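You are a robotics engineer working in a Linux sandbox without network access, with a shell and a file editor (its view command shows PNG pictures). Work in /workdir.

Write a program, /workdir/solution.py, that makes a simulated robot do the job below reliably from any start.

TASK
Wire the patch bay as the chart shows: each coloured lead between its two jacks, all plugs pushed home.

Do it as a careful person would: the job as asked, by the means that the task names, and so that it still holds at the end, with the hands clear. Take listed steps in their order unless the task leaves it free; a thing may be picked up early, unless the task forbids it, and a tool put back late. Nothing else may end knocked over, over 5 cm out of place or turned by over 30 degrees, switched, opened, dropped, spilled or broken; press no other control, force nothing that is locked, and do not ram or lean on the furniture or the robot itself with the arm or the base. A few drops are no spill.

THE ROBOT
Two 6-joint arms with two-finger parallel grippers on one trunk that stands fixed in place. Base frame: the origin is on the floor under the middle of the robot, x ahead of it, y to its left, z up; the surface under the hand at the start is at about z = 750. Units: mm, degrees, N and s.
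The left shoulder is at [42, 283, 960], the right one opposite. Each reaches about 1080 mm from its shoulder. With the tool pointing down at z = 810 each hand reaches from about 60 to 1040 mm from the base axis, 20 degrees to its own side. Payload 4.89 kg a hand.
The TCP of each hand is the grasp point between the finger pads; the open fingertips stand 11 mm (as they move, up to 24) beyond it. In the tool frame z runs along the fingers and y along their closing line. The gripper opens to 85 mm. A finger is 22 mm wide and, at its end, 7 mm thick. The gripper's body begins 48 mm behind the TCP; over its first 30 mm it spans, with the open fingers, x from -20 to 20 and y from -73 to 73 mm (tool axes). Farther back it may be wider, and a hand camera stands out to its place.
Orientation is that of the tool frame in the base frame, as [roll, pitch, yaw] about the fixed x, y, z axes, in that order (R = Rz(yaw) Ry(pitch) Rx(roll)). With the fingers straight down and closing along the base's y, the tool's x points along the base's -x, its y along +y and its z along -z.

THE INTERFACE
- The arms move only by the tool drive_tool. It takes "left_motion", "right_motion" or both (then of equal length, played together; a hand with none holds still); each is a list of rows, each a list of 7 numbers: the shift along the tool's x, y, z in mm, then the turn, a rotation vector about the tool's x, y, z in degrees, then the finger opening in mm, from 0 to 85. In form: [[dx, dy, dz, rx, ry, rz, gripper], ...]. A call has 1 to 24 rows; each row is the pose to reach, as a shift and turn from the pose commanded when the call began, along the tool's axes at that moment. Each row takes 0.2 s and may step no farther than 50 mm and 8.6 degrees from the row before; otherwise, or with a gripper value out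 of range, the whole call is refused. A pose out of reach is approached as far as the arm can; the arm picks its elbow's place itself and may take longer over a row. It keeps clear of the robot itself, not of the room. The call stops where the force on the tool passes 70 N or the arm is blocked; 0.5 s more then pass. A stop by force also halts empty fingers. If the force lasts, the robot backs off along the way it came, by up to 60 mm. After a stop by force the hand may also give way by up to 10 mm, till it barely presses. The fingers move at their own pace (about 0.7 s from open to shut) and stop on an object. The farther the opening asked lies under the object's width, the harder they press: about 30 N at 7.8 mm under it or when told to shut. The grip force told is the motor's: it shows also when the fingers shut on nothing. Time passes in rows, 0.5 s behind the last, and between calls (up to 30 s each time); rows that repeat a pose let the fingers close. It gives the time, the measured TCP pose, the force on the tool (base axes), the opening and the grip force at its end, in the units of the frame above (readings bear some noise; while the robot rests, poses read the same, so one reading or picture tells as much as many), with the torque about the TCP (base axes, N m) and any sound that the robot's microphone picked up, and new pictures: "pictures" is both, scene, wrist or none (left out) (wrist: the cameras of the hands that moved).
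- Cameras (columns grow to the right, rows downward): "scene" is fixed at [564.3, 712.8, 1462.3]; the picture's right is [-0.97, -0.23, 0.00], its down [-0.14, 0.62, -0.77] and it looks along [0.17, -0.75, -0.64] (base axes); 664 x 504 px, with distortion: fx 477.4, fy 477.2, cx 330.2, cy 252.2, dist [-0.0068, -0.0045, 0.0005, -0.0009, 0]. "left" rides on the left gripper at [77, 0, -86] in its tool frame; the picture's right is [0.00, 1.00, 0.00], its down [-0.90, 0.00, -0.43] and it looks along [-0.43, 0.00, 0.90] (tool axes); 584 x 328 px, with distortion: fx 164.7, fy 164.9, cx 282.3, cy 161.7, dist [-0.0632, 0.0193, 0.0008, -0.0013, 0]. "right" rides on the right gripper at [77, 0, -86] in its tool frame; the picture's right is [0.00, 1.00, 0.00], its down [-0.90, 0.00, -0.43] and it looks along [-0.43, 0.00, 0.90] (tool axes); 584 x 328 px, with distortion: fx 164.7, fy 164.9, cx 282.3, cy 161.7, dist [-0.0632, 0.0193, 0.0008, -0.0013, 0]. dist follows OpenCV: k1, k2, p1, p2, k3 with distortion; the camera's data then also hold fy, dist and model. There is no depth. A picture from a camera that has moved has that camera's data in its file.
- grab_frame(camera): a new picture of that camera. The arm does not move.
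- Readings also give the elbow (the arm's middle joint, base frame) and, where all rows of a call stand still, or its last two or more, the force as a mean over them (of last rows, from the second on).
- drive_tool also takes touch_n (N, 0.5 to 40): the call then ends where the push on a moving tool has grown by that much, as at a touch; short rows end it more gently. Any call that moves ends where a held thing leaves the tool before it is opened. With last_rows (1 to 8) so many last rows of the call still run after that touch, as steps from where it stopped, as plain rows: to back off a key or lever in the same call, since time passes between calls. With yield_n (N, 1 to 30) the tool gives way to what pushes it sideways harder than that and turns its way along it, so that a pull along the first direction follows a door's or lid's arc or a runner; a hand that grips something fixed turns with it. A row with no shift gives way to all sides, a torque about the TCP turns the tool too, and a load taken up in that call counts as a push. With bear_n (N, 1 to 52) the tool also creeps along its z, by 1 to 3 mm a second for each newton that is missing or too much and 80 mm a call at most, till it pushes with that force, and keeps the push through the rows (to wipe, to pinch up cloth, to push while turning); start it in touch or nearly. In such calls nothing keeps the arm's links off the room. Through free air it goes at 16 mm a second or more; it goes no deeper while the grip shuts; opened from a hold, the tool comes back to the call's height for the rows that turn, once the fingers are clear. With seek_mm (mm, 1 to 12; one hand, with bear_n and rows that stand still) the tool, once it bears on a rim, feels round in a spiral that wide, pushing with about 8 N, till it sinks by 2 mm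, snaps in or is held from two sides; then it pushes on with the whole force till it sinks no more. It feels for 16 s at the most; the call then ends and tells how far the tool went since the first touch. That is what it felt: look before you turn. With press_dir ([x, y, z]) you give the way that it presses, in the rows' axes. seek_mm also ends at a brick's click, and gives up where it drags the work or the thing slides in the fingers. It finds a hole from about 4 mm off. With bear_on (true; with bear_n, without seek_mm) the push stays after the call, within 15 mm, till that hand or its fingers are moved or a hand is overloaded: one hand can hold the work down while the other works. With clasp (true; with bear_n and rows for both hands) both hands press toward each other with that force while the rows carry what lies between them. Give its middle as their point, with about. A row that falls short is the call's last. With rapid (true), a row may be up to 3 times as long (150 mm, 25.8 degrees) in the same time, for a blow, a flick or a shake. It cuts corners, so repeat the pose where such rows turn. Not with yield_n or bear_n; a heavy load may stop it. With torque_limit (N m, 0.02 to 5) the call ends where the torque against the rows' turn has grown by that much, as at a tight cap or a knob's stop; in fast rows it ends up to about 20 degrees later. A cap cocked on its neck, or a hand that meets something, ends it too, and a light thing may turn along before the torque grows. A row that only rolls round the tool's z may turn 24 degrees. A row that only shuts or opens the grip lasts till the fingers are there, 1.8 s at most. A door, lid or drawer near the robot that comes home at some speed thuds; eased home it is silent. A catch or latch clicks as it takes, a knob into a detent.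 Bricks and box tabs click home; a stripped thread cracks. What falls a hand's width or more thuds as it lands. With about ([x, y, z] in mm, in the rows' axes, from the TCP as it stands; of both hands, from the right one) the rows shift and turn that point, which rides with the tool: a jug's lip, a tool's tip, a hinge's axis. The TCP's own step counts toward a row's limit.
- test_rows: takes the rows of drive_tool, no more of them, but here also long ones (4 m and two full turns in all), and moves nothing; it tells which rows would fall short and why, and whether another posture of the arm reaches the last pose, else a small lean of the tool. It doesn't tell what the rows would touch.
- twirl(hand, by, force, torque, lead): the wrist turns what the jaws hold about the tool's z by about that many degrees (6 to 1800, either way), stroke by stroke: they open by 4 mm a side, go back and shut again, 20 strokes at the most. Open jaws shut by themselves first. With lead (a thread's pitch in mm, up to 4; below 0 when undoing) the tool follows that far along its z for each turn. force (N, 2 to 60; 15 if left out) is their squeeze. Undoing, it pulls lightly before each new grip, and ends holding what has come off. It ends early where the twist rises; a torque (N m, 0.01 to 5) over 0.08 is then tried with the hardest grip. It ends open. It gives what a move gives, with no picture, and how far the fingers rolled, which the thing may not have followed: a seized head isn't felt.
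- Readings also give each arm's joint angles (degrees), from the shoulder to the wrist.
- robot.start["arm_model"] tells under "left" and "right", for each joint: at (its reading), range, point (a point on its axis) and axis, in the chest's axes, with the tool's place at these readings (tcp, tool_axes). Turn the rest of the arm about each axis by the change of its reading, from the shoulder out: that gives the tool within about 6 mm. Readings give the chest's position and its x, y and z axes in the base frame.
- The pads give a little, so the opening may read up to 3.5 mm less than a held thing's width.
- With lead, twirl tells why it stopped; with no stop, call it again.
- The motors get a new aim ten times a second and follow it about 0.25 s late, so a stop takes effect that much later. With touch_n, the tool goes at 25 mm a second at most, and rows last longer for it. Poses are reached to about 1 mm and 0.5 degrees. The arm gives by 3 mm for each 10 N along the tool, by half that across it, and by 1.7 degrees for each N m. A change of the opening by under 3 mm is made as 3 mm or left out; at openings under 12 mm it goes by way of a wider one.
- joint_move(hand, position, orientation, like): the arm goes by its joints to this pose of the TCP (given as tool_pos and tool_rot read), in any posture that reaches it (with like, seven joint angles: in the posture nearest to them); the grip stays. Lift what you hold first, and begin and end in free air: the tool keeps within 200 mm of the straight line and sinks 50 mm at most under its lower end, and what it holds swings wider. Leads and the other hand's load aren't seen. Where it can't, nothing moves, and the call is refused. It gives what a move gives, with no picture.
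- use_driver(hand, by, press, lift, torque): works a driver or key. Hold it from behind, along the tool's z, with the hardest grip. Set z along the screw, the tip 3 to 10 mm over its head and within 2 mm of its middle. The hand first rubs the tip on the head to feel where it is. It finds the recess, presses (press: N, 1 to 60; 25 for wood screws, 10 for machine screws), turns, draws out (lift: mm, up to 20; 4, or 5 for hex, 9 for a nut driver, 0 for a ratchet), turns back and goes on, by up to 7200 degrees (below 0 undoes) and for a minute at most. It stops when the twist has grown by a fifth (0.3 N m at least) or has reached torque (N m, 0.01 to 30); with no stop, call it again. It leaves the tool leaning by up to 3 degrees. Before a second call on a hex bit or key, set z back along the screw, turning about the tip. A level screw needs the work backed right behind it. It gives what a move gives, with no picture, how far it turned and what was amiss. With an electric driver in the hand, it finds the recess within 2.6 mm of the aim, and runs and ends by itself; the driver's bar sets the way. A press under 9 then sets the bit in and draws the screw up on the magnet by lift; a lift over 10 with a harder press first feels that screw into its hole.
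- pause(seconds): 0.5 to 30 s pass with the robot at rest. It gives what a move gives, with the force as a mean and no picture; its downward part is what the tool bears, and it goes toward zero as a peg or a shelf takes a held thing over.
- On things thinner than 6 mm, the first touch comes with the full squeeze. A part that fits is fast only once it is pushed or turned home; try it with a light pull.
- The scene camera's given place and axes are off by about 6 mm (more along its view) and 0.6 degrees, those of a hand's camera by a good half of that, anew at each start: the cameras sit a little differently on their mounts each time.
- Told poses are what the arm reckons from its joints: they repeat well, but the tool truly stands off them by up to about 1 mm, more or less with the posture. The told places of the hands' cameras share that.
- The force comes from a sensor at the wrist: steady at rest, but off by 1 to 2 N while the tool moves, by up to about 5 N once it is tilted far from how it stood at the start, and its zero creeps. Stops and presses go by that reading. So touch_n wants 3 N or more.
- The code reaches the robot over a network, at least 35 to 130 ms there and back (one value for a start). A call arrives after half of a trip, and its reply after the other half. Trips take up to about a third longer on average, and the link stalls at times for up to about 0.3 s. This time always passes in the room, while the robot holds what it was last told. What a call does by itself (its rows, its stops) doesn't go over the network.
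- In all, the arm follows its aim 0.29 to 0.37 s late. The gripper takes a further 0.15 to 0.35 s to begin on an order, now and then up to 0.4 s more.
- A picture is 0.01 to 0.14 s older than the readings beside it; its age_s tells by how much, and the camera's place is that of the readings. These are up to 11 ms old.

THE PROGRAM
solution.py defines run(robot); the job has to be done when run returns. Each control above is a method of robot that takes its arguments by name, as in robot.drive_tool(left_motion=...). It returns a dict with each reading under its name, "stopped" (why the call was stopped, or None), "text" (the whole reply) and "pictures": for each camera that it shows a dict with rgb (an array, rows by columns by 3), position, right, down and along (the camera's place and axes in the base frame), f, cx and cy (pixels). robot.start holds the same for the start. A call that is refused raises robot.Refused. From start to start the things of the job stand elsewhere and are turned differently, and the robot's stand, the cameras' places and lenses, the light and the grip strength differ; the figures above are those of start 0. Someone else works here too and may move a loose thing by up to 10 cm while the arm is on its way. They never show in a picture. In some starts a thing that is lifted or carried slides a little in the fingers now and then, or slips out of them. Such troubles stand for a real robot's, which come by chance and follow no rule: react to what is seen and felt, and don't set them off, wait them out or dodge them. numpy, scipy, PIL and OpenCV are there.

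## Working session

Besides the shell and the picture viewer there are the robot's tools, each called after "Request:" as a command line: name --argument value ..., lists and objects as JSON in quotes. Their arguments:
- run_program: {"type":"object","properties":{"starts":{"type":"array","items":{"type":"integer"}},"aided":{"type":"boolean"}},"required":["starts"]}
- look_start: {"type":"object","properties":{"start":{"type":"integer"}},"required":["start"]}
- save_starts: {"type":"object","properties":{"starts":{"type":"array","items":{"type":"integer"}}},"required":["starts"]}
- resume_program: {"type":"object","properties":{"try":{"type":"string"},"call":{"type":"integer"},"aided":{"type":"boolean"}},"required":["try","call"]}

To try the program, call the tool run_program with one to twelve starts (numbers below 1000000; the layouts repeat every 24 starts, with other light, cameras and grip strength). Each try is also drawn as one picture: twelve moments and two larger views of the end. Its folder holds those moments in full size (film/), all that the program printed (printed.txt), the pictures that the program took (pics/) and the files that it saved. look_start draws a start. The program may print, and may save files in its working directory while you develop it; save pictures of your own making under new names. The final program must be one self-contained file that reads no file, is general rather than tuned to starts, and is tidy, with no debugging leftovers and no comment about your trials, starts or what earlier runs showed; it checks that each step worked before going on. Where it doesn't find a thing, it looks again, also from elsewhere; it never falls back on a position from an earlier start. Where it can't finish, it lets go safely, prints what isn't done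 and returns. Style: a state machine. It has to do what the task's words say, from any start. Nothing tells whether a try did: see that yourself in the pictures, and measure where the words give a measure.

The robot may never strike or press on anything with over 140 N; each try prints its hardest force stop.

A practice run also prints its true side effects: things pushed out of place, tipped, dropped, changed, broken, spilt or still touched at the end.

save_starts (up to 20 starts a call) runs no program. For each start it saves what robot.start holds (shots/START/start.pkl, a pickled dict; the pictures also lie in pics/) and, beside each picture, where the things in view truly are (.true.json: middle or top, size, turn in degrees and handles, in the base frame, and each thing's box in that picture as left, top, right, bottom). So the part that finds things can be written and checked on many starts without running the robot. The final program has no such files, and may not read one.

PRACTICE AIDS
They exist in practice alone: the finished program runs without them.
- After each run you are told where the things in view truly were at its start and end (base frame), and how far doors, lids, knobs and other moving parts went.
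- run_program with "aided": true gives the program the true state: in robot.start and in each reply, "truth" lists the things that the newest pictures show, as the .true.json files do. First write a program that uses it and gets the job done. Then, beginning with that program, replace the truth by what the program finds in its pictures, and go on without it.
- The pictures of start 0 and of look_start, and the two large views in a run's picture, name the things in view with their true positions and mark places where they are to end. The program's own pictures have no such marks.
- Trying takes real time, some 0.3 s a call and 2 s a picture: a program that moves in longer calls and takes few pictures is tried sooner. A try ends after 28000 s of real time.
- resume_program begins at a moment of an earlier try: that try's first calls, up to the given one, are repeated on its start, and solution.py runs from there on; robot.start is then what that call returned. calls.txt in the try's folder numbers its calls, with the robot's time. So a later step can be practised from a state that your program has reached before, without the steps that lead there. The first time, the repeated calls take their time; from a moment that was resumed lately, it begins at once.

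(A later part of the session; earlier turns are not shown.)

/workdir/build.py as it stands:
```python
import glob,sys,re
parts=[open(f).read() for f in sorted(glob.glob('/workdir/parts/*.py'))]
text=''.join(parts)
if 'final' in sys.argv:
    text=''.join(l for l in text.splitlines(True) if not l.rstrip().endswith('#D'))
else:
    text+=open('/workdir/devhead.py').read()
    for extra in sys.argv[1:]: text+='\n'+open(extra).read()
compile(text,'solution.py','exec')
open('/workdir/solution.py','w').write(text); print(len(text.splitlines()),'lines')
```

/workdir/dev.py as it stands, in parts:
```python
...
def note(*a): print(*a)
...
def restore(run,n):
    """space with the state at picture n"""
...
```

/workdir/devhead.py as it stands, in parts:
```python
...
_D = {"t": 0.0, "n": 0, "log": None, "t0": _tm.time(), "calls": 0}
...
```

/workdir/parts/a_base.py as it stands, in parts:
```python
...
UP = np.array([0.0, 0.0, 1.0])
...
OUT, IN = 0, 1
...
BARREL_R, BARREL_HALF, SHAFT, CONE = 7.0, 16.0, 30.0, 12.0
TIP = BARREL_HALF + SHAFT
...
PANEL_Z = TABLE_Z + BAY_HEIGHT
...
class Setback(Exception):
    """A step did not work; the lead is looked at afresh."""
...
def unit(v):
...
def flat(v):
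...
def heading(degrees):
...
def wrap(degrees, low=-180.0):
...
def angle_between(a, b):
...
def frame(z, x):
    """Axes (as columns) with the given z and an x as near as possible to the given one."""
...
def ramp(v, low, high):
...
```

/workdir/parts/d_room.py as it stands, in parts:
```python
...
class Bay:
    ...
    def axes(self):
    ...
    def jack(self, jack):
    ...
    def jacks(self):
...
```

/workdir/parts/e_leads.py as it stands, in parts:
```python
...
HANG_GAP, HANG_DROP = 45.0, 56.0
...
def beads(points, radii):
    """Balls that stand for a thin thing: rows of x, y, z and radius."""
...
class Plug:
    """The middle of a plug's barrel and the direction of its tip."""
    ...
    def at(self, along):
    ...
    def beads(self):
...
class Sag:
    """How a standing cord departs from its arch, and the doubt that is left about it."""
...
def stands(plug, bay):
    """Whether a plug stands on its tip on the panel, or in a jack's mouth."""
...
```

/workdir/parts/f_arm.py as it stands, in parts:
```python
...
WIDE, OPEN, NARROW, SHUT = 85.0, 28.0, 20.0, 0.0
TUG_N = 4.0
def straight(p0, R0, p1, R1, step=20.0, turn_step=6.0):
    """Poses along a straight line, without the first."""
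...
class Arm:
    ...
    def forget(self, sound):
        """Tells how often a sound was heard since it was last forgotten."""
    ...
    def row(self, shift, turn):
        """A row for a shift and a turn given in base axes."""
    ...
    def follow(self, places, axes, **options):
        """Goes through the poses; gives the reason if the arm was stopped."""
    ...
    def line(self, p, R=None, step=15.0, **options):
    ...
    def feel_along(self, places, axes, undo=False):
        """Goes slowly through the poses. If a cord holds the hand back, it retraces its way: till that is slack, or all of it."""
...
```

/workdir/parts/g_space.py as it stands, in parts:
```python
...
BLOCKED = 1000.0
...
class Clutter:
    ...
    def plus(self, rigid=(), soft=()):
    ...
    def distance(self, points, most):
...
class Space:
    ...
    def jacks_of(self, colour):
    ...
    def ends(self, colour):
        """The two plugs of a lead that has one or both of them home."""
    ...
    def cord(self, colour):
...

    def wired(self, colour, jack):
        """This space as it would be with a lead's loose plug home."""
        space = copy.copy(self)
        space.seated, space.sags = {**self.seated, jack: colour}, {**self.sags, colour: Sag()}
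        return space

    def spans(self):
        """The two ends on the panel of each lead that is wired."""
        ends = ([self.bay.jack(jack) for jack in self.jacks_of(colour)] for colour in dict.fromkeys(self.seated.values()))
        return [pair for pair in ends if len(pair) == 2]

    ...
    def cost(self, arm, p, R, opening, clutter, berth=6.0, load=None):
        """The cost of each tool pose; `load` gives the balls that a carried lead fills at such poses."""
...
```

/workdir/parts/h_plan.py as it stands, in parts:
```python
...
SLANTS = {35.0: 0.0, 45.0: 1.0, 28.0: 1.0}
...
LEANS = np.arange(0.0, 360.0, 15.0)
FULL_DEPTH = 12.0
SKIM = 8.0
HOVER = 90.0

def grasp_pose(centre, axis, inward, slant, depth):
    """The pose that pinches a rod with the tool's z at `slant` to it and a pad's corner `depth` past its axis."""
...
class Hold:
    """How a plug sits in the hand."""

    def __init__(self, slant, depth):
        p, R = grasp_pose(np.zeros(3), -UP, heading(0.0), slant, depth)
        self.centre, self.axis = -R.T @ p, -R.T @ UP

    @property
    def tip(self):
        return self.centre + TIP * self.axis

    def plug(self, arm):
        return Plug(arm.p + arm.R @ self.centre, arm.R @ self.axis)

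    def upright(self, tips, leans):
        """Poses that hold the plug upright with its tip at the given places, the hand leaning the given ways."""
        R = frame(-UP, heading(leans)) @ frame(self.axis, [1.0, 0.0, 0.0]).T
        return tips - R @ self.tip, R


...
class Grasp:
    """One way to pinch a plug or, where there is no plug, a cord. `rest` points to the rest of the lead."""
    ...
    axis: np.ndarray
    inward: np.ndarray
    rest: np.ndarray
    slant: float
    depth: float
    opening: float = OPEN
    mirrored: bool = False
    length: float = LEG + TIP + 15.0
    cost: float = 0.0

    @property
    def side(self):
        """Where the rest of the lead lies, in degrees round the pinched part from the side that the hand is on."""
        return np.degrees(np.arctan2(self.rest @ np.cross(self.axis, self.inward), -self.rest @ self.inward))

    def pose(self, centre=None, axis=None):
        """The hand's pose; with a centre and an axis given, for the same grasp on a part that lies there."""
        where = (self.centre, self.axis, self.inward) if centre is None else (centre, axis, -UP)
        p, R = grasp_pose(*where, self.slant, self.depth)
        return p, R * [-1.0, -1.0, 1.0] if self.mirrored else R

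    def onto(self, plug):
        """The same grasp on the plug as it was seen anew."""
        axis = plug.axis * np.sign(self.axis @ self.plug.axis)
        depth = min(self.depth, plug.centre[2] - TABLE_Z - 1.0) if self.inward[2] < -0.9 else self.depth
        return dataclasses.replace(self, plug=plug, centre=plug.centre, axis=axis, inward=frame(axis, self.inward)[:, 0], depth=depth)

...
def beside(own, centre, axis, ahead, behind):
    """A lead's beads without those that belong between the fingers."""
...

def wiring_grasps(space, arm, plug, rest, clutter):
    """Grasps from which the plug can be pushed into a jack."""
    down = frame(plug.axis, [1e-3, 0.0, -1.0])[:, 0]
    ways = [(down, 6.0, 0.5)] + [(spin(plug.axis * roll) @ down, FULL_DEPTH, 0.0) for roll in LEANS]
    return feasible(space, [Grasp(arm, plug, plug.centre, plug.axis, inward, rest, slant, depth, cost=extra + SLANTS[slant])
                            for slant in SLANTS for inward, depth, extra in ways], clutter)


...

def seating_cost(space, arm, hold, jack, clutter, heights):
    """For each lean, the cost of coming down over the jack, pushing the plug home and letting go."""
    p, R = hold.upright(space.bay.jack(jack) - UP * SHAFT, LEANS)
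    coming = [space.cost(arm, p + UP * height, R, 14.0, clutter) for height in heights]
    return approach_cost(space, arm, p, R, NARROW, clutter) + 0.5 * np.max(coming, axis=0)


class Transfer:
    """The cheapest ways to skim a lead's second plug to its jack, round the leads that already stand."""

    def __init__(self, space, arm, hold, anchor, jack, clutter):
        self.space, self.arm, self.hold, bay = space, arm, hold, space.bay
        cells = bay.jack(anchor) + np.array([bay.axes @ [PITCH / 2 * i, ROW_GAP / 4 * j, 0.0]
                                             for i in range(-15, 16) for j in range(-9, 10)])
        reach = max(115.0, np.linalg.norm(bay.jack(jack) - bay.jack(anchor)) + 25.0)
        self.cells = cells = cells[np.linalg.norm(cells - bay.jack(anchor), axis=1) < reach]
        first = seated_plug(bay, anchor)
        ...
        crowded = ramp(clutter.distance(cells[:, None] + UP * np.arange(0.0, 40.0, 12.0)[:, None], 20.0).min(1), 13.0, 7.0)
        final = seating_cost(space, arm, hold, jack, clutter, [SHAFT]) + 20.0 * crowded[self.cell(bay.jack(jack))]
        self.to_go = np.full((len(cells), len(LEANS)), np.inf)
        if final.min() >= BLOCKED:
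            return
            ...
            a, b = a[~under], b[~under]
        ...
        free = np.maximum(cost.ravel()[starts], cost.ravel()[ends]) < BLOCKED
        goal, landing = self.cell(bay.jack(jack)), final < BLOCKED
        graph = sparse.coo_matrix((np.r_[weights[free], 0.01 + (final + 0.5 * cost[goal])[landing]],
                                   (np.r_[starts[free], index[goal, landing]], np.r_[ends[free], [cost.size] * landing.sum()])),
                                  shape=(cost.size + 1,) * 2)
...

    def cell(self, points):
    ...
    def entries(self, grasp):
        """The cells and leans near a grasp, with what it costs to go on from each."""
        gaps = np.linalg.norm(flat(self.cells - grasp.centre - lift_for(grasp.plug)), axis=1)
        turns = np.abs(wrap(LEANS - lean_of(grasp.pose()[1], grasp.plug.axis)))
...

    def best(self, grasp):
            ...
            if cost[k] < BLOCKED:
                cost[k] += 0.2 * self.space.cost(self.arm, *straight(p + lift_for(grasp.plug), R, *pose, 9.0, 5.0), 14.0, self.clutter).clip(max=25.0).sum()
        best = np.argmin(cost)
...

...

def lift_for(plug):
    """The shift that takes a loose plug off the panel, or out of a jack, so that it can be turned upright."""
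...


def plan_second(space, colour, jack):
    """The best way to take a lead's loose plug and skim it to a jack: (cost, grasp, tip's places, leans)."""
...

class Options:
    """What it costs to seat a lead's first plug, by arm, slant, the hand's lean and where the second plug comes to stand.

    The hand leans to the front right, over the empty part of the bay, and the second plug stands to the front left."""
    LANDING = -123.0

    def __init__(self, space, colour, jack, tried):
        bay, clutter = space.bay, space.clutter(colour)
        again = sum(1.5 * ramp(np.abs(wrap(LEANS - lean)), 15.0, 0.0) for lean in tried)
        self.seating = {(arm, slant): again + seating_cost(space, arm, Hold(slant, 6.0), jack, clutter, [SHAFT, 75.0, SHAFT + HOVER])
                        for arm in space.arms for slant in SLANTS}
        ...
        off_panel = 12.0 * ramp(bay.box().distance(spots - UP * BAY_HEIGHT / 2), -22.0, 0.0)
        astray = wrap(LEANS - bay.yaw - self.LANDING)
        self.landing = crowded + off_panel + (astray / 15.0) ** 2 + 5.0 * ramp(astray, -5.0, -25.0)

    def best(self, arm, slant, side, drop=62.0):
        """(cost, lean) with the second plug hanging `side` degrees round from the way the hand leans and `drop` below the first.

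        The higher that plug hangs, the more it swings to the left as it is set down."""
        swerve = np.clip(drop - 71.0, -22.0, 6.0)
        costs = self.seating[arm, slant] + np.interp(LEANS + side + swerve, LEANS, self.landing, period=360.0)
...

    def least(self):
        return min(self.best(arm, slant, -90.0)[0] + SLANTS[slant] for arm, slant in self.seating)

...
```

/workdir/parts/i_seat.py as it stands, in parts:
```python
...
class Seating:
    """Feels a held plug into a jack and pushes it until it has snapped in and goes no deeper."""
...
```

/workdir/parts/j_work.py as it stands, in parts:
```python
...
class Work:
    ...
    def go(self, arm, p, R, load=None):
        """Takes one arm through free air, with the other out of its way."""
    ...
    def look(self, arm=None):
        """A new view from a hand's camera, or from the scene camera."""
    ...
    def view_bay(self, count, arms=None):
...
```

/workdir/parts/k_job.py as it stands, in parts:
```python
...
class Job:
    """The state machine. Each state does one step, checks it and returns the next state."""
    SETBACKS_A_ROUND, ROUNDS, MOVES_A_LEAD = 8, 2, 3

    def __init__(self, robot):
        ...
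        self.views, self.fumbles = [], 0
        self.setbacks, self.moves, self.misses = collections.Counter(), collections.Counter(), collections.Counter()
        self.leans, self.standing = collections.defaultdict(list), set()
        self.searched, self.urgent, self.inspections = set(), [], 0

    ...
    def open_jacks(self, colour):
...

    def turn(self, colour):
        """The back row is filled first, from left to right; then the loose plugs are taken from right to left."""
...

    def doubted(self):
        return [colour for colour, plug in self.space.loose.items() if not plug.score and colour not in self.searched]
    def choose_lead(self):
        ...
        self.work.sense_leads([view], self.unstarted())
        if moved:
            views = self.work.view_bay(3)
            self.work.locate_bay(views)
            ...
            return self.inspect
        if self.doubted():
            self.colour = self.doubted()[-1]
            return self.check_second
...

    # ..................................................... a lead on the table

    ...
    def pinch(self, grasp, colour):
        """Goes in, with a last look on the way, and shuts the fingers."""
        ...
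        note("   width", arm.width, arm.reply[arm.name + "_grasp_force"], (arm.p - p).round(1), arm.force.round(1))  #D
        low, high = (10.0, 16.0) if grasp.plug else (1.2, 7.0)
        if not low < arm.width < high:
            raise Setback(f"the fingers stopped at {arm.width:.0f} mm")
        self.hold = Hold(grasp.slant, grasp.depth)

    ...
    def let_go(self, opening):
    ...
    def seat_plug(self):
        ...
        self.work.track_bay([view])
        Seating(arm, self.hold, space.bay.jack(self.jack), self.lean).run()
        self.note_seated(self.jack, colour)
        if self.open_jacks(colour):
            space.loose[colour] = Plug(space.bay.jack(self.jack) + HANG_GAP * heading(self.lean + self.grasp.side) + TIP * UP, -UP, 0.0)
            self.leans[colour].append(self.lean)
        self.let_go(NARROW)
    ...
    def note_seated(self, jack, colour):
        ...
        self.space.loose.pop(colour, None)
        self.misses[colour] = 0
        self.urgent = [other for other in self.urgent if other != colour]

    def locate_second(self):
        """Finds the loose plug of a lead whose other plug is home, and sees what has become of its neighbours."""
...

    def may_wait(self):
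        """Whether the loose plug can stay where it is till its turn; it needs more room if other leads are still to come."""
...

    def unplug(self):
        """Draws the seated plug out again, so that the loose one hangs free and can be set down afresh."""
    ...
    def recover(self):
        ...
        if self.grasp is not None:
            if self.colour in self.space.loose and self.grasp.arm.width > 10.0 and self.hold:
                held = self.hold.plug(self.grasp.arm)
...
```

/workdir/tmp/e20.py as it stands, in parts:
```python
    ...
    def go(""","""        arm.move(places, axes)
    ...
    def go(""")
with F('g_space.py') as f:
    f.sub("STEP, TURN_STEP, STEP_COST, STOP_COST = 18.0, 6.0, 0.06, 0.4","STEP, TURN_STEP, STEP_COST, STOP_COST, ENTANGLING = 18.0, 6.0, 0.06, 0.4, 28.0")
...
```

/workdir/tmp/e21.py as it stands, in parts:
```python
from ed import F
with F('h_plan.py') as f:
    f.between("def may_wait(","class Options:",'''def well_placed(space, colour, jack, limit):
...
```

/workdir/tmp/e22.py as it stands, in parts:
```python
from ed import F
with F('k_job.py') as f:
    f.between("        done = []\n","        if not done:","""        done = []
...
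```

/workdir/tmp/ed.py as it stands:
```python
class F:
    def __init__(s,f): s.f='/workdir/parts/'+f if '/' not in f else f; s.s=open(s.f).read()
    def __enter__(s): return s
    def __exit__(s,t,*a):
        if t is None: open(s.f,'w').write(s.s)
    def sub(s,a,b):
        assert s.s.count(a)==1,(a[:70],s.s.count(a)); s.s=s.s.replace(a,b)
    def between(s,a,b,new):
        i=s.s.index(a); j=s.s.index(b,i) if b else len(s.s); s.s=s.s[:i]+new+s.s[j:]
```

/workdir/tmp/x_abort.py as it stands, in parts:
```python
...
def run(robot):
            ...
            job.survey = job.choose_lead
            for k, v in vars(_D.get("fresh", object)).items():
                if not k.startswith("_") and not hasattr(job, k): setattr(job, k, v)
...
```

```bash
cd /workdir/tmp; cat > ed1.py <<'E'
from ed import F
with F('h_plan.py') as f:
    f.sub('''FULL_DEPTH = 12.0
''','''FULL_DEPTH = 12.0
BY_CORD = 44.0
''')
    f.sub('''    """How a plug sits in the hand."""

    def __init__(self, slant, depth):
        p, R = grasp_pose(np.zeros(3), -UP, heading(0.0), slant, depth)
''','''    """How a plug sits in the hand, which pinches it, or its cord, so far behind the barrel's middle."""

    def __init__(self, slant, depth, behind=0.0):
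        p, R = grasp_pose(behind * UP, -UP, heading(0.0), slant, depth)
''')
    f.sub('''    cost: float = 0.0

''','''    cost: float = 0.0
    behind: float = 0.0

    @property
    def lift(self):
        """The shift that takes a loose plug off the panel, or out of a jack, so that it can be turned upright."""
        way = -self.plug.axis if self.plug.axis[2] < (-0.55 if self.behind else -0.8) else UP
        return way * max(PANEL_Z + SKIM + TIP + self.behind - self.centre[2], 4.0) / way[2]

''')
    f.sub('centre=plug.centre, axis=axis, inward=frame(axis, self.inward)','centre=plug.at(-self.behind), axis=axis, inward=frame(axis, self.inward)')
    f.sub('''def wiring_grasps(space, arm, plug, rest, clutter):
    """Grasps from which the plug can be pushed into a jack."""''','''def wiring_grasps(space, arm, plug, rest, clutter, behind=0.0):
    """Grasps from which the plug can be stood upright on the bay."""''')
    f.sub('''[Grasp(arm, plug, plug.centre, plug.axis, inward, rest, slant, depth, cost=extra + SLANTS[slant])''','''[Grasp(arm, plug, plug.at(-behind), plug.axis, inward, rest, slant, depth, cost=extra + SLANTS[slant], behind=behind)''')
    f.sub('''def seating_cost(space, arm, hold, jack, clutter, heights):
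    """For each lean, the cost of coming down over the jack, pushing the plug home and letting go."""
    p, R = hold.upright(space.bay.jack(jack) - UP * SHAFT, LEANS)''','''def seating_cost(space, arm, hold, goal, clutter, heights):
    """For each lean, the cost of bringing the plug down till its tip is at the goal, and letting go."""
    p, R = hold.upright(goal, LEANS)''')
    f.sub('''skim a lead's second plug to its jack, round the leads that already stand."""

    def __init__(self, space, arm, hold, anchor, jack, clutter):''','''skim a lead's second plug to a goal, round the leads that already stand."""

    def __init__(self, space, arm, hold, anchor, goal, clutter):''')
    f.sub('np.linalg.norm(bay.jack(jack) - bay.jack(anchor)) + 25.0)','np.linalg.norm(flat(goal - bay.jack(anchor))) + 25.0)')
    f.sub('final = seating_cost(space, arm, hold, jack, clutter, [SHAFT]) + 20.0 * crowded[self.cell(bay.jack(jack))]','last = self.cell(goal)\n        final = seating_cost(space, arm, hold, goal, clutter, [SHAFT]) + 20.0 * crowded[last]')
    f.sub('goal, landing = self.cell(bay.jack(jack)), final < BLOCKED','landing = final < BLOCKED')
    f.sub('0.5 * cost[goal])','0.5 * cost[last])')
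    f.sub('index[goal, landing]','index[last, landing]')
    f.sub('grasp.centre - lift_for(grasp.plug))','grasp.centre - grasp.lift)')
    f.sub('straight(p + lift_for(grasp.plug), R','straight(p + grasp.lift, R')
    f.between('def lift_for(plug):','class Options:','''def plan_second(space, colour, goal, holds=(0.0,)):
    """The best way to take a lead's loose plug, by one of the holds, and skim it to a goal: (cost, grasp, tip's places, leans)."""
    (first, plug), anchor, others = space.ends(colour), space.jacks_of(colour)[0], space.clutter(colour)
    transfers = functools.cache(lambda arm, slant, behind: Transfer(space, arm, Hold(slant, FULL_DEPTH, behind), anchor, goal, others))
    grasps, best = [], (BLOCKED, None, None, None)
    for arm, behind in itertools.product(space.arms, holds):
        clutter = others.plus([first.beads()[:6]], [beside(space.cord(colour), plug.centre, plug.axis, TIP, 50.0 + behind)])
        grasps += wiring_grasps(space, arm, plug, first.centre - plug.centre, clutter, behind)
    taking = [grasp.cost + 2.0 * grasp.arm.parked + grasp.behind / 20 for grasp in grasps]
    bounds = [cost + transfers(grasp.arm, grasp.slant, grasp.behind).entries(grasp)[2].min() for cost, grasp in zip(taking, grasps)]
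    for k in np.argsort(bounds)[:16]:
        if bounds[k] < best[0]:
            grasp = grasps[k]
            cost, *path = transfers(grasp.arm, grasp.slant, grasp.behind).best(grasp)
            best = min(best, (cost + taking[k], grasp, *path), key=lambda plan: plan[0])
    return best


def wiring_cost(space, colour, jack):
    """What it costs to bring a lead's loose plug home; more if it lies toward the back row, where it is in the way."""
    anchor, plug = space.ends(colour)
    ahead = (plug.at(np.array([-BARREL_HALF, TIP])) - anchor.centre) @ space.bay.axes[:, 1]
    return plan_second(space, colour, space.bay.bottom(jack))[0] + 25.0 * (not stands(plug, space.bay) and ahead.max() > -20.0)


def stood_up(space, colour, landing):
    """How a lead's loose plug stands once it has been set down on the given side of the seated one."""
    mouth = space.bay.jack(space.jacks_of(colour)[0])
    tip, centre = mouth + 36.0 * heading(landing + 20.0), mouth + HANG_GAP * heading(landing) + 42.0 * UP
    return Plug(tip - TIP * unit(tip - centre), unit(tip - centre))


''')
    f.between('''    The hand leans to the front right, over''','''        bay, clutter = space.bay''','''    The hand leans to the front right, over the empty part of the bay, and the second plug stands to the front left."""

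    def __init__(self, space, colour, jack, landing, tried):
''')
    f.sub('Hold(slant, 6.0), jack, clutter','Hold(slant, 6.0), bay.bottom(jack), clutter')
    f.between('        astray = wrap(LEANS - bay.yaw - self.LANDING)','    def best(self, arm, slant, side','''        self.landing = crowded + off_panel + (wrap(LEANS - landing) / 13.0) ** 2 + 5.0 * ramp(wrap(LEANS - bay.yaw), -135.0, -155.0)

''')
    f.between('        swerve = np.clip(drop','    def least(self)','''        leans, swerve = np.arange(0.0, 360.0, 5.0), np.clip(drop - 71.0, -22.0, 6.0)
        costs = (np.interp(leans, LEANS, self.seating[arm, slant], period=360.0)
                 + np.interp(leans + side + swerve, LEANS, self.landing, period=360.0))
        return costs.min(), leans[np.argmin(costs)]

''')
with F('g_space.py') as f:
    f.between('    def wired(self, colour, jack):','    def spans(self)','''    def wired(self, wiring):
        """This space as it would be with the given leads in their jacks."""
        space = copy.copy(self)
        space.seated = self.seated | {jack: colour for colour, jacks in wiring.items() for jack in jacks}
        space.sags = self.sags | {colour: Sag() for colour, jacks in wiring.items() if len(self.jacks_of(colour)) < len(jacks)}
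        space.lying = {colour: lead for colour, lead in self.lying.items() if colour not in wiring}
        return space

    def shifted(self, colour, plug):
        """This space as it would be with a lead's loose plug elsewhere."""
        space = copy.copy(self)
        space.loose, space.sags = self.loose | {colour: plug}, self.sags | {colour: Sag()}
        return space

''')
E
python3 ed1.py; cd ..; grep -n "class Bay" -A36 parts/d_room.py; grep -n "def seated_plug" -A4 parts/e_leads.py; grep -n "class Plug" -A26 parts/e_leads.py; python3 -V
```

```text
74:class Bay:
75-    """The patch bay. Its axes run along the rows to the right, from the IN row to the OUT row, and up."""
76-
77-    def __init__(self, centre, yaw):
78-        self.centre, self.yaw = np.array(centre, float), float(yaw)
79-
80-    @property
81-    def axes(self):
82-        return frame(UP, heading(self.yaw))
83-
84-    def jack(self, jack):
85-        row, column = jack
86-        return self.centre + self.axes @ [(column - (COLUMNS - 1) / 2) * PITCH, (0.5 - row) * ROW_GAP, 0.0]
87-
88-    def jacks(self):
89-        return np.array([self.jack(j) for j in JACKS])
90-
91-    def box(self):
92-        return Box(self.centre - UP * BAY_HEIGHT / 2, self.axes, np.r_[BAY_HALF, BAY_HEIGHT / 2])
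93-
94-    def sunk(self, tips):
95-        """How deep these tips would be in the case, where there is no jack to take them."""
96-        off_jack = np.linalg.norm(flat(tips[..., None, :] - self.jacks()), axis=-1).min(-1)
97-        return np.maximum(-2.0 - self.box().distance(tips), 0.0) * ramp(off_jack, 4.0, 8.0)
98-
99-
100-def match_pattern(layers, size, pattern, yaws, edge):
101-    """Slides a weighted pattern of (layer, cell offset, weight) over top views: (cell, yaw, strength)."""
102-    n = size - 2 * edge
103-    best = (None, 0.0, -np.inf)
104-    for yaw in yaws:
105-        total = np.zeros((n, n), np.float32)
106-        for layer, offset, weight in pattern(yaw):
107-            i, j = np.round(offset[:2]).astype(int) + edge
108-            total += weight * layers[layer][i:i + n, j:j + n]
109-        i, j = np.unravel_index(np.argmax(total), total.shape)
110-        if total[i, j] > best[2]:
35:def seated_plug(bay, jack):
36-    return Plug(bay.jack(jack) + UP * BARREL_HALF, -UP)
37-
38-
39-def arch(first, second):
19:class Plug:
20-    """The middle of a plug's barrel and the direction of its tip."""
21-
22-    def __init__(self, centre, axis, score=1.0):
23-        self.centre, self.axis, self.score = np.array(centre, float), unit(axis), float(score)
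24-
25-    def at(self, along):
26-        return self.centre + np.multiply.outer(along, self.axis)
27-
28-    def beads(self):
29-        return beads(self.at([-25, -19, -11, -4, 4, 11, 22, 32, 42]), [4.5, 5, 7, 7, 7, 7, 3.2, 3.2, 3.2])
30-
31-    def distance(self, points):
32-        return segment_distance(points, self.at(-BARREL_HALF - CONE), self.at(TIP))
33-
34-
35-def seated_plug(bay, jack):
36-    return Plug(bay.jack(jack) + UP * BARREL_HALF, -UP)
37-
38-
39-def arch(first, second):
40-    """Evenly spaced points where the cord between two standing plugs should run."""
41-    t = np.linspace(0, 1, len(ALONG_CORD))[:, None]
42-    a, b = first.at(-BARREL_HALF - CONE), second.at(-BARREL_HALF - CONE)
43-    curves = [(1 - t) ** 3 * a + 3 * t * (1 - t) ** 2 * (a - k * first.axis) + 3 * t * t * (1 - t) * (b - k * second.axis)
44-              + t ** 3 * b for k in range(40, 200, 8)]
45-    curve = min(curves, key=lambda c: abs(np.linalg.norm(np.diff(c, axis=0), axis=1).sum() - CORD_LENGTH))
Python 3.13.15
```

```bash
cd /workdir/tmp; cat > ed2.py <<'E'
from ed import F
with F('d_room.py') as f:
    f.sub('''    def jacks(self):
''','''    def bottom(self, jack):
        return self.jack(jack) - SHAFT * UP

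    def jacks(self):
''')
with F('k_job.py') as f:
    f.sub('SETBACKS_A_ROUND, ROUNDS, MOVES_A_LEAD = 8, 2, 3','SETBACKS_A_ROUND, ROUNDS, MOVES_A_LEAD, SHIFTS_A_LEAD = 8, 2, 3, 3')
    f.sub('''        self.setbacks, self.moves, self.misses = collections.Counter(), collections.Counter(), collections.Counter()
''','''        self.setbacks, self.moves, self.shifts, self.misses = (collections.Counter() for _ in range(4))
''')
    f.sub('''self.searched, self.urgent, self.inspections = set(), [], 0''','''self.searched, self.urgent, self.inspections, self.bay_sure = set(), [], 0, True''')
    f.between('''    # ....................................................................''' if False else '''    def turn(self, colour):''','''    def doubted(self):''','''    # ............................................................ the order

    def column(self, colour, row=OUT):
        return dict(self.wiring[colour])[row]

    def waits(self, colour):
        """Whether a lead's second plug has to wait; only a lead that runs to the left is out of the way when wired."""
        return self.column(colour, IN) >= self.column(colour)

    def turn(self, colour):
        """The back row is filled first, from left to right; then the waiting plugs are taken from right to left."""
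        order = (1, -self.column(colour)) if colour in self.standing and self.waits(colour) else (0, self.column(colour))
        return self.setbacks[colour] // self.SETBACKS_A_ROUND, colour not in self.urgent[-1:], order

    def to_the_right(self, colour):
        return {other: jacks for other, jacks in self.wiring.items() if self.column(other) > self.column(colour)}

    def landing(self, colour):
        """Which way from its jack a lead's second plug is to stand: in front, but more to the left if another lead ends there."""
        crossed = any(self.column(other, IN) <= self.column(colour) for other in self.to_the_right(colour))
        return self.space.bay.yaw - (133.0 if crossed else 115.0)

''')
    f.sub('''        if moved:
            views = self.work.view_bay(3)''','''        if moved or not self.bay_sure:
            self.bay_sure, views = True, self.work.view_bay(3)''')
    f.between('''        if self.doubted():
            self.colour = self.doubted()[-1]''','''    # ..................................................... a lead on the table''','''        self.colour = colour = self.doubted()[-1] if self.doubted() else min(waiting, key=self.turn)
        self.options = Options(space, colour, min(self.wiring[colour]), self.landing(colour), self.leans[colour])
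        if not space.jacks_of(colour):
            return self.find_lead
        if self.misses[colour] >= 3 and self.may_unplug():
            return self.unplug
        return self.take_second if colour in self.standing and not self.doubted() else self.check_second

''')
    f.sub('''        low, high = (10.0, 16.0) if grasp.plug else (1.2, 7.0)''','''        low, high = (1.2, 11.0) if grasp.behind else (10.0, 16.0) if grasp.plug else (1.2, 7.0)''')
    f.sub('self.hold = Hold(grasp.slant, grasp.depth)','self.hold = Hold(grasp.slant, grasp.depth, grasp.behind)')
    f.sub('''        Seating(arm, self.hold, space.bay.jack(self.jack), self.lean).run()
        self.note_seated(self.jack, colour)
        if self.open_jacks(colour):
            space.loose[colour] = Plug(space.bay.jack(self.jack) + HANG_GAP * heading(self.lean + self.grasp.side) + TIP * UP, -UP, 0.0)
''','''        self.bay_sure = False
        Seating(arm, self.hold, space.bay.jack(self.jack), self.lean).run()
        self.bay_sure = True
        self.note_seated(self.jack, colour)
        if self.open_jacks(colour):
            space.loose[colour] = Plug(space.bay.jack(self.jack) + HANG_GAP * heading(self.lean + self.grasp.side) + TIP * UP, -UP, 0.0)
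''')
    f.between('''    def may_wait(self):''','''    def unplug(self):''','''    def may_unplug(self):
        """Setting a lead down afresh takes the room on its right; without that room it is the last thing to try."""
        return self.turn(self.colour)[0] > 0 or not any(self.space.jacks_of(other) for other in self.to_the_right(self.colour))

    def remedy(self, then):
        """The state that stands a badly placed loose plug better, judged by how the bay will be at its turn; or None."""
        space, colour = self.space, self.colour
        jack, spot = self.open_jacks(colour)[0], stood_up(space, colour, self.landing(colour))
        cost = wiring_cost(then, colour, jack) + 6.0 * self.misses[colour]
        note("   placed", colour, ((space.loose[colour].centre - space.ends(colour)[0].centre) @ space.bay.axes).round(), round(cost))  #D
        if cost < 9.0 or self.shifts[colour] >= self.SHIFTS_A_LEAD * (1 + self.turn(colour)[0]):
            return None
        gain = cost - wiring_cost(then.shifted(colour, spot), colour, jack)
        effort, *plan = plan_second(space, colour, spot.at(TIP), (0.0, BY_CORD))
        note("   remedy gain", round(gain, 1), "effort", round(effort, 1), *(plan[0] and (plan[0].arm.name, plan[0].slant, plan[0].behind, round(plan[0].cost, 1), wrap(plan[2] - space.bay.yaw).round().astype(int).tolist()) or ()))  #D
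        if gain > 15.0 and effort > 15.0 and self.may_unplug():
            return self.unplug
        return functools.partial(self.shift_second, spot, *plan) if effort < min(gain, 70.0) else None

    def check_second(self):
        """Looks for a loose plug that has just been set down, or that no longer shows where it stood."""
        colour = self.colour
        self.locate_second()
        remedy = self.remedy(self.space.wired(self.to_the_right(colour) if self.waits(colour) else {}))
        if remedy is None:
            self.standing.add(colour)
        return remedy or self.choose_lead

    def take_second(self):
        """Takes the loose plug and skims it to its jack, unless it had better be shifted, or a neighbour go first."""
        space, colour = self.space, self.colour
        self.locate_second()
        if self.doubted():
            return self.choose_lead
        if remedy := self.remedy(space):
            return remedy
        self.jack = self.open_jacks(colour)[0]
        cost, grasp, tips, leans = plan_second(space, colour, space.bay.bottom(self.jack))
        note("  second plan", round(cost, 1), *(grasp and (grasp.arm.name, grasp.slant, round(grasp.cost, 1), grasp.opening, "leans", wrap(leans - space.bay.yaw).round().astype(int).tolist(), ((tips - space.bay.jack(space.jacks_of(colour)[0])) @ space.bay.axes)[:, :2].round().astype(int).tolist()) or ()))  #D
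        for other in space.loose if cost > 14.0 else ():
            if 0 < abs(self.column(other) - self.column(colour)) <= 3 and other not in self.urgent and other in self.standing:
                later = wiring_cost(space.wired({other: self.wiring[other]}), colour, self.jack)
                note("  after", other, round(later, 1))  #D
                if later < cost - 8.0 and wiring_cost(space, other, self.open_jacks(other)[0]) < cost - 4.0:
                    self.urgent = [*(lead for lead in self.urgent if lead != colour), colour, other]
                    return self.choose_lead
        self.misses[colour] += 1
        if cost > 70.0:
            raise Setback("the loose plug cannot be brought to its jack")
        self.skim(grasp, tips, leans)
        return self.seat_plug

    def skim(self, grasp, tips, leans):
        """Takes the loose plug, turns it upright and carries it along just above the panel."""
        self.pinch(grasp, self.colour)
        arm, plug, self.lean = grasp.arm, self.grasp.plug, leans[-1]
        self.space.loose[self.colour], self.space.sags[self.colour] = Plug(plug.centre, plug.axis, 0.0), Sag()
        arm.line(arm.p + self.grasp.lift, step=5.0)
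        arm.forget("pop")
        places, axes = self.hold.upright(tips, leans)
        poses = [straight(*a, *b, 8.0, 5.0) for a, b in itertools.pairwise([(arm.p, arm.R), *zip(places, axes)])]
        arm.feel_along(*map(np.concatenate, zip(*poses)), undo=True)

    def shift_second(self, spot, grasp, tips, leans):
        """Stands the loose plug on a better spot."""
        arm, colour = grasp.arm, self.colour
        self.shifts[colour] += 1
        self.skim(grasp, np.r_[tips, [spot.at(TIP) + SKIM * UP]], np.r_[leans, leans[-1]])
        self.work.look(arm)  #D
        arm.follow(*straight(arm.p, arm.R, arm.p - (SKIM + 2.0) * UP, arm.R, 2.0), touch_n=TUG_N)
        self.space.loose[colour], self.misses[colour] = Plug(spot.centre, spot.axis, 0.0), 0
        self.let_go(NARROW)
        return self.choose_lead

''')
    f.sub('''        self.misses[colour] = 0
        self.leans[colour].append(lean)
''','''        self.misses[colour] = 0
        self.shifts[colour] += 1
        self.leans[colour].append(lean)
''')
    f.sub('''self.colour in self.space.loose and self.grasp.arm.width > 10.0 and self.hold:''','''self.colour in self.space.loose and self.grasp.arm.width > 1.2 and self.hold:''')
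with F('../tmp/x_abort.py') as f:
    f.between('''            for k, v in vars(_D.get("fresh"''','''        else:
''','''            for k, v in dict(shifts=collections.Counter(), bay_sure=True).items():
                if not hasattr(job, k): setattr(job, k, v)
''')
E
python3 ed2.py; cd ..; cat > tmp/e4.py <<'E'
from dev import *
import re
def job_of(sp):
    j=Job.__new__(Job); j.space=sp; j.arms=sp.arms; j.wiring=W; j.setbacks,j.moves,j.shifts,j.misses=(collections.Counter() for _ in range(4)); j.standing=set(sp.loose); j.urgent=[]
    return j
for a in sys.argv[1:]:
    run,n,c=a.split('/'); sp=restore(run.replace('s','_start'),int(n)); j=job_of(sp); j.colour=c
    for arm in sp.arms: arm.parked=True
    t=time.time(); print(a); r=j.remedy(sp.wired(j.to_the_right(c) if j.waits(c) else {})); print('   ->',getattr(r,'func',r) and getattr(r,'func',r).__name__,round(time.time()-t,1))
E
./py tmp/e4.py 021s53/167/purple 021s53/183/purple 021s54/247/purple 021s54/262/green 021s54/258/white 021s55/242/purple 021s55/247/purple
```

```text
021s53/167/purple
   placed purple [-15. -39.  23.] 9
   remedy gain 4.1 effort 5.0 right 35.0 44.0 0.3 [-121, -121]
   -> None 2.4
021s53/183/purple
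   placed purple [  7. -49.  15.] 1000
   remedy gain 995.5 effort 7.0 right 45.0 44.0 1.6 [-76, -76, -91, -91, -106]
   -> shift_second 1.2
021s54/247/purple
   placed purple [-13. -45.  25.] 20
   remedy gain 15.2 effort 5.5 left 35.0 44.0 0.0 [-146, -161, -161]
   -> shift_second 3.1
021s54/262/green
   placed green [ 13. -57.  16.] 8
   -> None 1.1
021s54/258/white
   placed white [ -5. -49.  17.] 54
   remedy gain -79.0 effort 8.6 right 45.0 0.0 5.6 [-41, -56, -56]
   -> None 2.3
021s55/242/purple
   placed purple [-10. -41.  24.] 25
   remedy gain 16.0 effort 9.5 left 35.0 44.0 0.4 [-117, -132, -132, -147]
   -> shift_second 2.5
021s55/247/purple
   placed purple [ 13. -54.  15.] 1000
   remedy gain 993.1 effort 12.3 left 35.0 44.0 2.7 [-87, -102, -117, -117, -132, -132, -147]
   -> shift_second 1.5
```

```bash
cd /workdir/tmp; cat > ed3.py <<'E'
from ed import F
with F('h_plan.py') as f:
    f.between('''    """What it costs to bring a lead's loose plug home; more if''','''def stood_up''','''    """What it costs to bring a lead's loose plug home; more if it is in the way of another lead or of the back row."""
    anchor, plug = space.ends(colour)
    ahead = (plug.at(np.array([-BARREL_HALF, TIP])) - anchor.centre) @ space.bay.axes[:, 1]
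    in_the_way = not stands(plug, space.bay) and ahead.max() > -20.0 or space.clutter(colour).distance(plug.beads()[:, :3], 20.0).min() < 9.0
    return plan_second(space, colour, space.bay.bottom(jack))[0] + 25.0 * in_the_way


''')
E
python3 ed3.py; cat > x_park.py <<'E'
class Job(Job):
    def turn(self, colour):
        return 0 if colour in ("red", "yellow", "purple") and colour not in self.standing else 9, self.column(colour)
    def inspect(self): return None
    def remedy(self, then):
        space, colour = self.space, self.colour
        k = self.shifts[colour]; a, p = space.ends(colour)
        note("PARK", colour, k, ((p.centre - a.centre) @ space.bay.axes).round(), "tip", ((p.at(TIP) - a.centre) @ space.bay.axes).round(), "tilt", round(angle_between(p.axis, -UP)))
        if k >= 4: return None
        spot = stood_up(space, colour, space.bay.yaw - (133, 115, 115, 133)[k])
        effort, *plan = plan_second(space, colour, spot.at(TIP), ((BY_CORD,), (0.0,))[k % 2])
        note("PLAN", colour, k, round(effort, 1), *(plan[0] and (plan[0].arm.name, plan[0].slant, plan[0].behind, round(plan[0].cost, 1), wrap(plan[2] - space.bay.yaw).round().astype(int).tolist()) or ()))
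        if effort > 70: self.shifts[colour] += 1; return self.check_second
        return functools.partial(self.shift_second, spot, *plan)
E
cd ..; python3 build.py tmp/x_abort.py tmp/x_park.py; ./py tmp/e4.py 021s54/262/green
```

```text
2832 lines
021s54/262/green
   placed green [ 13. -57.  16.] 33
   remedy gain 28.1 effort 20.9 left 45.0 44.0 15.5 [-86, -86]
   -> shift_second 3.1
```

Request:
run_program --starts '[3,5,7,20,41,45]' --aided true

```text
start 3: the program ran to its end; ended at 1354 s after 531 calls; force stops 0; side effects: none; picture: runs/023_start3/film.png
truly, at the start (base frame, mm): red lead middle [279.0, 574.0, 762.0]; red plug middle [228.0, 651.0, 757.0], turned -158.0 degrees; red plug middle [265.0, 666.0, 757.0], turned -157.0 degrees; blue lead middle [921.0, 194.0, 762.0]; blue plug middle [945.0, 284.0, 757.0], turned 153.0 degrees; blue plug middle [981.0, 266.0, 757.0], turned 153.0 degrees; yellow lead middle [810.0, 245.0, 762.0]; yellow plug middle [863.0, 320.0, 757.0], turned 133.0 degrees; yellow plug middle [891.0, 292.0, 757.0], turned 133.0 degrees; green lead middle [375.0, 872.0, 762.0]; green plug middle [322.0, 796.0, 757.0], turned -46.0 degrees; green plug middle [294.0, 824.0, 757.0], turned -46.0 degrees; white lead middle [398.0, 815.0, 761.0]; white plug middle [377.0, 724.0, 757.0], turned -23.0 degrees; white plug middle [340.0, 739.0, 757.0], turned -23.0 degrees; purple lead middle [798.0, 309.0, 762.0]
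truly, at the end (base frame, mm): red lead middle [567.0, 681.0, 913.0]; red plug middle [546.0, 666.0, 839.0], turned -77.0 degrees; red plug middle [582.0, 681.0, 809.0], turned -80.0 degrees; blue lead middle [921.0, 194.0, 762.0]; blue plug middle [945.0, 284.0, 757.0], turned 153.0 degrees; blue plug middle [981.0, 266.0, 757.0], turned 153.0 degrees; yellow lead middle [617.0, 595.0, 872.0]; yellow plug middle [632.0, 618.0, 809.0], turned 101.0 degrees; yellow plug middle [645.0, 570.0, 810.0], turned 63.0 degrees; green lead middle [375.0, 872.0, 762.0]; green plug middle [322.0, 796.0, 757.0], turned -46.0 degrees; green plug middle [294.0, 824.0, 757.0], turned -46.0 degrees; white lead middle [398.0, 815.0, 761.0]; white plug middle [377.0, 724.0, 757.0], turned -23.0 degrees; white plug middle [340.0, 739.0, 757.0], turned -23.0 degrees; purple lead middle [725.0, 494.0, 912.0]

start 5: the program ran to its end; ended at 1257 s after 539 calls; force stops 0; side effects: none; picture: runs/023_start5/film.png
truly, at the start (base frame, mm): red lead middle [782.0, 111.0, 762.0]; red plug middle [726.0, 184.0, 757.0], turned -154.0 degrees; red plug middle [761.0, 202.0, 757.0], turned -154.0 degrees; blue lead middle [846.0, -563.0, 762.0]; blue plug middle [926.0, -514.0, 757.0], turned 109.0 degrees; blue plug middle [940.0, -552.0, 757.0], turned 109.0 degrees; yellow lead middle [694.0, -426.0, 762.0]; yellow plug middle [786.0, -433.0, 757.0], turned 74.0 degrees; yellow plug middle [776.0, -471.0, 757.0], turned 74.0 degrees; green lead middle [932.0, 302.0, 762.0]; green plug middle [840.0, 285.0, 757.0], turned -91.0 degrees; green plug middle [840.0, 325.0, 757.0], turned -91.0 degrees; white lead middle [940.0, 183.0, 762.0]; white plug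 middle [864.0, 130.0, 757.0], turned -66.0 degrees; white plug middle [847.0, 166.0, 757.0], turned -66.0 degrees; purple lead middle [874.0, -388.0, 762.0]
truly, at the end (base frame, mm): red lead middle [869.0, 39.0, 912.0]; red plug middle [876.0, 41.0, 809.0], turned 74.0 degrees; red plug middle [839.0, 47.0, 839.0], turned 74.0 degrees; blue lead middle [846.0, -563.0, 762.0]; blue plug middle [926.0, -514.0, 757.0], turned 109.0 degrees; blue plug middle [940.0, -552.0, 757.0], turned 109.0 degrees; yellow lead middle [853.0, -10.0, 861.0]; yellow plug middle [898.0, -36.0, 809.0], turned 54.0 degrees; yellow plug middle [835.0, -95.0, 810.0], turned 4.0 degrees; green lead middle [932.0, 302.0, 762.0]; green plug middle [840.0, 285.0, 757.0], turned -91.0 degrees; green plug middle [840.0, 325.0, 757.0], turned -91.0 degrees; white lead middle [940.0, 183.0, 762.0]; white plug middle [864.0, 130.0, 757.0], turned -66.0 degrees; white plug middle [847.0, 166.0, 757.0], turned -66.0 degrees; purple lead middle [933.0, -189.0, 913.0]

start 7: the program ran to its end; ended at 1369 s after 547 calls; force stops 0; side effects: none; picture: runs/023_start7/film.png
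truly, at the start (base frame, mm): red lead middle [750.0, 134.0, 762.0]; red plug middle [713.0, 219.0, 757.0], turned -168.0 degrees; red plug middle [752.0, 228.0, 757.0], turned -167.0 degrees; blue lead middle [910.0, -480.0, 755.0]; blue plug middle [986.0, -425.0, 757.0], turned 112.0 degrees; blue plug middle [1004.0, -462.0, 757.0], turned 113.0 degrees; yellow lead middle [828.0, -504.0, 760.0]; yellow plug middle [915.0, -537.0, 757.0], turned 62.0 degrees; yellow plug middle [885.0, -583.0, 759.0], turned 37.0 degrees; green lead middle [938.0, 305.0, 763.0]; green plug middle [843.0, 286.0, 757.0], turned -91.0 degrees; green plug middle [855.0, 357.0, 757.0], turned -106.0 degrees; white lead middle [911.0, 194.0, 762.0]; white plug middle [819.0, 182.0, 757.0], turned -94.0 degrees; white plug middle [821.0, 222.0, 757.0], turned -93.0 degrees; purple lead middle [679.0, -302.0, 762.0]
truly, at the end (base frame, mm): red lead middle [876.0, 65.0, 912.0]; red plug middle [883.0, 69.0, 809.0], turned 77.0 degrees; red plug middle [846.0, 76.0, 839.0], turned 76.0 degrees; blue lead middle [908.0, -477.0, 755.0]; blue plug middle [986.0, -425.0, 757.0], turned 110.0 degrees; blue plug middle [1002.0, -463.0, 757.0], turned 111.0 degrees; yellow lead middle [880.0, -7.0, 911.0]; yellow plug middle [900.0, -9.0, 809.0], turned 66.0 degrees; yellow plug middle [858.0, 4.0, 837.0], turned 75.0 degrees; green lead middle [938.0, 305.0, 763.0]; green plug middle [843.0, 286.0, 757.0], turned -91.0 degrees; green plug middle [855.0, 357.0, 757.0], turned -106.0 degrees; white lead middle [911.0, 194.0, 762.0]; white plug middle [819.0, 182.0, 757.0], turned -94.0 degrees; white plug middle [821.0, 222.0, 757.0], turned -93.0 degrees; purple lead middle [926.0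, -164.0, 912.0]

start 20: the program ran to its end; ended at 1455 s after 578 calls; force stops 0; side effects: none; picture: runs/023_start20/film.png
truly, at the start (base frame, mm): red lead middle [724.0, 232.0, 762.0]; red plug middle [668.0, 306.0, 757.0], turned -154.0 degrees; red plug middle [704.0, 324.0, 757.0], turned -154.0 degrees; blue lead middle [892.0, -543.0, 762.0]; blue plug middle [979.0, -511.0, 757.0], turned 97.0 degrees; blue plug middle [985.0, -551.0, 757.0], turned 98.0 degrees; yellow lead middle [887.0, -391.0, 754.0]; yellow plug middle [980.0, -412.0, 757.0], turned 60.0 degrees; yellow plug middle [962.0, -447.0, 757.0], turned 60.0 degrees; green lead middle [932.0, 302.0, 762.0]; green plug middle [840.0, 285.0, 757.0], turned -91.0 degrees; green plug middle [840.0, 325.0, 757.0], turned -91.0 degrees; white lead middle [914.0, 208.0, 762.0]; white plug middle [853.0, 138.0, 757.0], turned -53.0 degrees; white plug middle [828.0, 169.0, 757.0], turned -53.0 degrees; purple lead middle [804.0, -331.0, 762.0]
truly, at the end (base frame, mm): red lead middle [874.0, 59.0, 884.0]; red plug middle [905.0, 44.0, 809.0], turned 66.0 degrees; red plug middle [876.0, 93.0, 786.0], turned 57.0 degrees; blue lead middle [892.0, -543.0, 762.0]; blue plug middle [979.0, -511.0, 757.0], turned 97.0 degrees; blue plug middle [985.0, -551.0, 757.0], turned 98.0 degrees; yellow lead middle [855.0, 12.0, 866.0]; yellow plug middle [905.0, -36.0, 809.0], turned 77.0 degrees; yellow plug middle [789.0, -16.0, 778.0], turned 31.0 degrees; green lead middle [932.0, 302.0, 762.0]; green plug middle [840.0, 285.0, 757.0], turned -91.0 degrees; green plug middle [840.0, 325.0, 757.0], turned -91.0 degrees; white lead middle [914.0, 208.0, 762.0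]; white plug middle [853.0, 138.0, 757.0], turned -53.0 degrees; white plug middle [828.0, 169.0, 757.0], turned -53.0 degrees; purple lead middle [903.0, -184.0, 912.0]

start 41: the program ran to its end; ended at 1438 s after 557 calls; force stops 0; side effects: none; picture: runs/023_start41/film.png
truly, at the start (base frame, mm): red lead middle [631.0, 42.0, 762.0]; red plug middle [621.0, 134.0, 757.0], turned 174.0 degrees; red plug middle [660.0, 131.0, 757.0], turned 174.0 degrees; blue lead middle [733.0, -641.0, 762.0]; blue plug middle [802.0, -579.0, 757.0], turned 120.0 degrees; blue plug middle [823.0, -613.0, 757.0], turned 120.0 degrees; yellow lead middle [807.0, -496.0, 762.0]; yellow plug middle [899.0, -487.0, 757.0], turned 84.0 degrees; yellow plug middle [896.0, -527.0, 757.0], turned 85.0 degrees; green lead middle [882.0, 252.0, 762.0]; green plug middle [790.0, 235.0, 757.0], turned -91.0 degrees; green plug middle [790.0, 275.0, 757.0], turned -91.0 degrees; white lead middle [866.0, 116.0, 758.0]; white plug middle [775.0, 143.0, 757.0], turned -122.0 degrees; white plug middle [794.0, 178.0, 757.0], turned -119.0 degrees; purple lead middle [792.0, -433.0, 762.0]
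truly, at the end (base frame, mm): red lead middle [911.0, 36.0, 912.0]; red plug middle [919.0, 34.0, 809.0], turned 46.0 degrees; red plug middle [888.0, 59.0, 839.0], turned 47.0 degrees; blue lead middle [733.0, -641.0, 762.0]; blue plug middle [802.0, -579.0, 757.0], turned 120.0 degrees; blue plug middle [823.0, -613.0, 757.0], turned 120.0 degrees; yellow lead middle [883.0, -37.0, 912.0]; yellow plug middle [897.0, -42.0, 809.0], turned 41.0 degrees; yellow plug middle [866.0, -13.0, 838.0], turned 44.0 degrees; green lead middle [882.0, 252.0, 762.0]; green plug middle [790.0, 235.0, 757.0], turned -91.0 degrees; green plug middle [790.0, 275.0, 757.0], turned -91.0 degrees; white lead middle [866.0, 116.0, 758.0]; white plug middle [775.0, 143.0, 757.0], turned -122.0 degrees; white plug middle [794.0, 178.0, 757.0], turned -119.0 degrees; purple lead middle [852.0, -189.0, 912.0]

start 45: the program ran to its end; ended at 1514 s after 592 calls; force stops 0; side effects: none; picture: runs/023_start45/film.png
truly, at the start (base frame, mm): red lead middle [674.0, 272.0, 762.0]; red plug middle [630.0, 354.0, 757.0], turned -163.0 degrees; red plug middle [668.0, 366.0, 757.0], turned -163.0 degrees; blue lead middle [852.0, -458.0, 762.0]; blue plug middle [942.0, -433.0, 757.0], turned 94.0 degrees; blue plug middle [945.0, -473.0, 757.0], turned 94.0 degrees; yellow lead middle [726.0, -403.0, 762.0]; yellow plug middle [817.0, -386.0, 757.0], turned 90.0 degrees; yellow plug middle [817.0, -426.0, 757.0], turned 90.0 degrees; green lead middle [882.0, 352.0, 762.0]; green plug middle [790.0, 335.0, 757.0], turned -91.0 degrees; green plug middle [790.0, 375.0, 757.0], turned -91.0 degrees; white lead middle [896.0, 212.0, 762.0]; white plug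 middle [809.0, 178.0, 757.0], turned -80.0 degrees; white plug middle [802.0, 217.0, 757.0], turned -80.0 degrees; purple lead middle [687.0, -356.0, 762.0]
truly, at the end (base frame, mm): red lead middle [835.0, 100.0, 912.0]; red plug middle [843.0, 101.0, 809.0], turned 71.0 degrees; red plug middle [807.0, 113.0, 839.0], turned 64.0 degrees; blue lead middle [852.0, -462.0, 761.0]; blue plug middle [941.0, -433.0, 757.0], turned 96.0 degrees; blue plug middle [946.0, -473.0, 757.0], turned 96.0 degrees; yellow lead middle [835.0, 22.0, 911.0]; yellow plug middle [851.0, 21.0, 809.0], turned 71.0 degrees; yellow plug middle [809.0, 35.0, 838.0], turned 71.0 degrees; green lead middle [882.0, 352.0, 762.0]; green plug middle [790.0, 335.0, 757.0], turned -91.0 degrees; green plug middle [790.0, 375.0, 757.0], turned -91.0 degrees; white lead middle [896.0, 212.0, 762.0]; white plug middle [809.0, 178.0, 757.0], turned -80.0 degrees; white plug middle [802.0, 217.0, 757.0], turned -80.0 degrees; purple lead middle [859.0, -138.0, 912.0]
```

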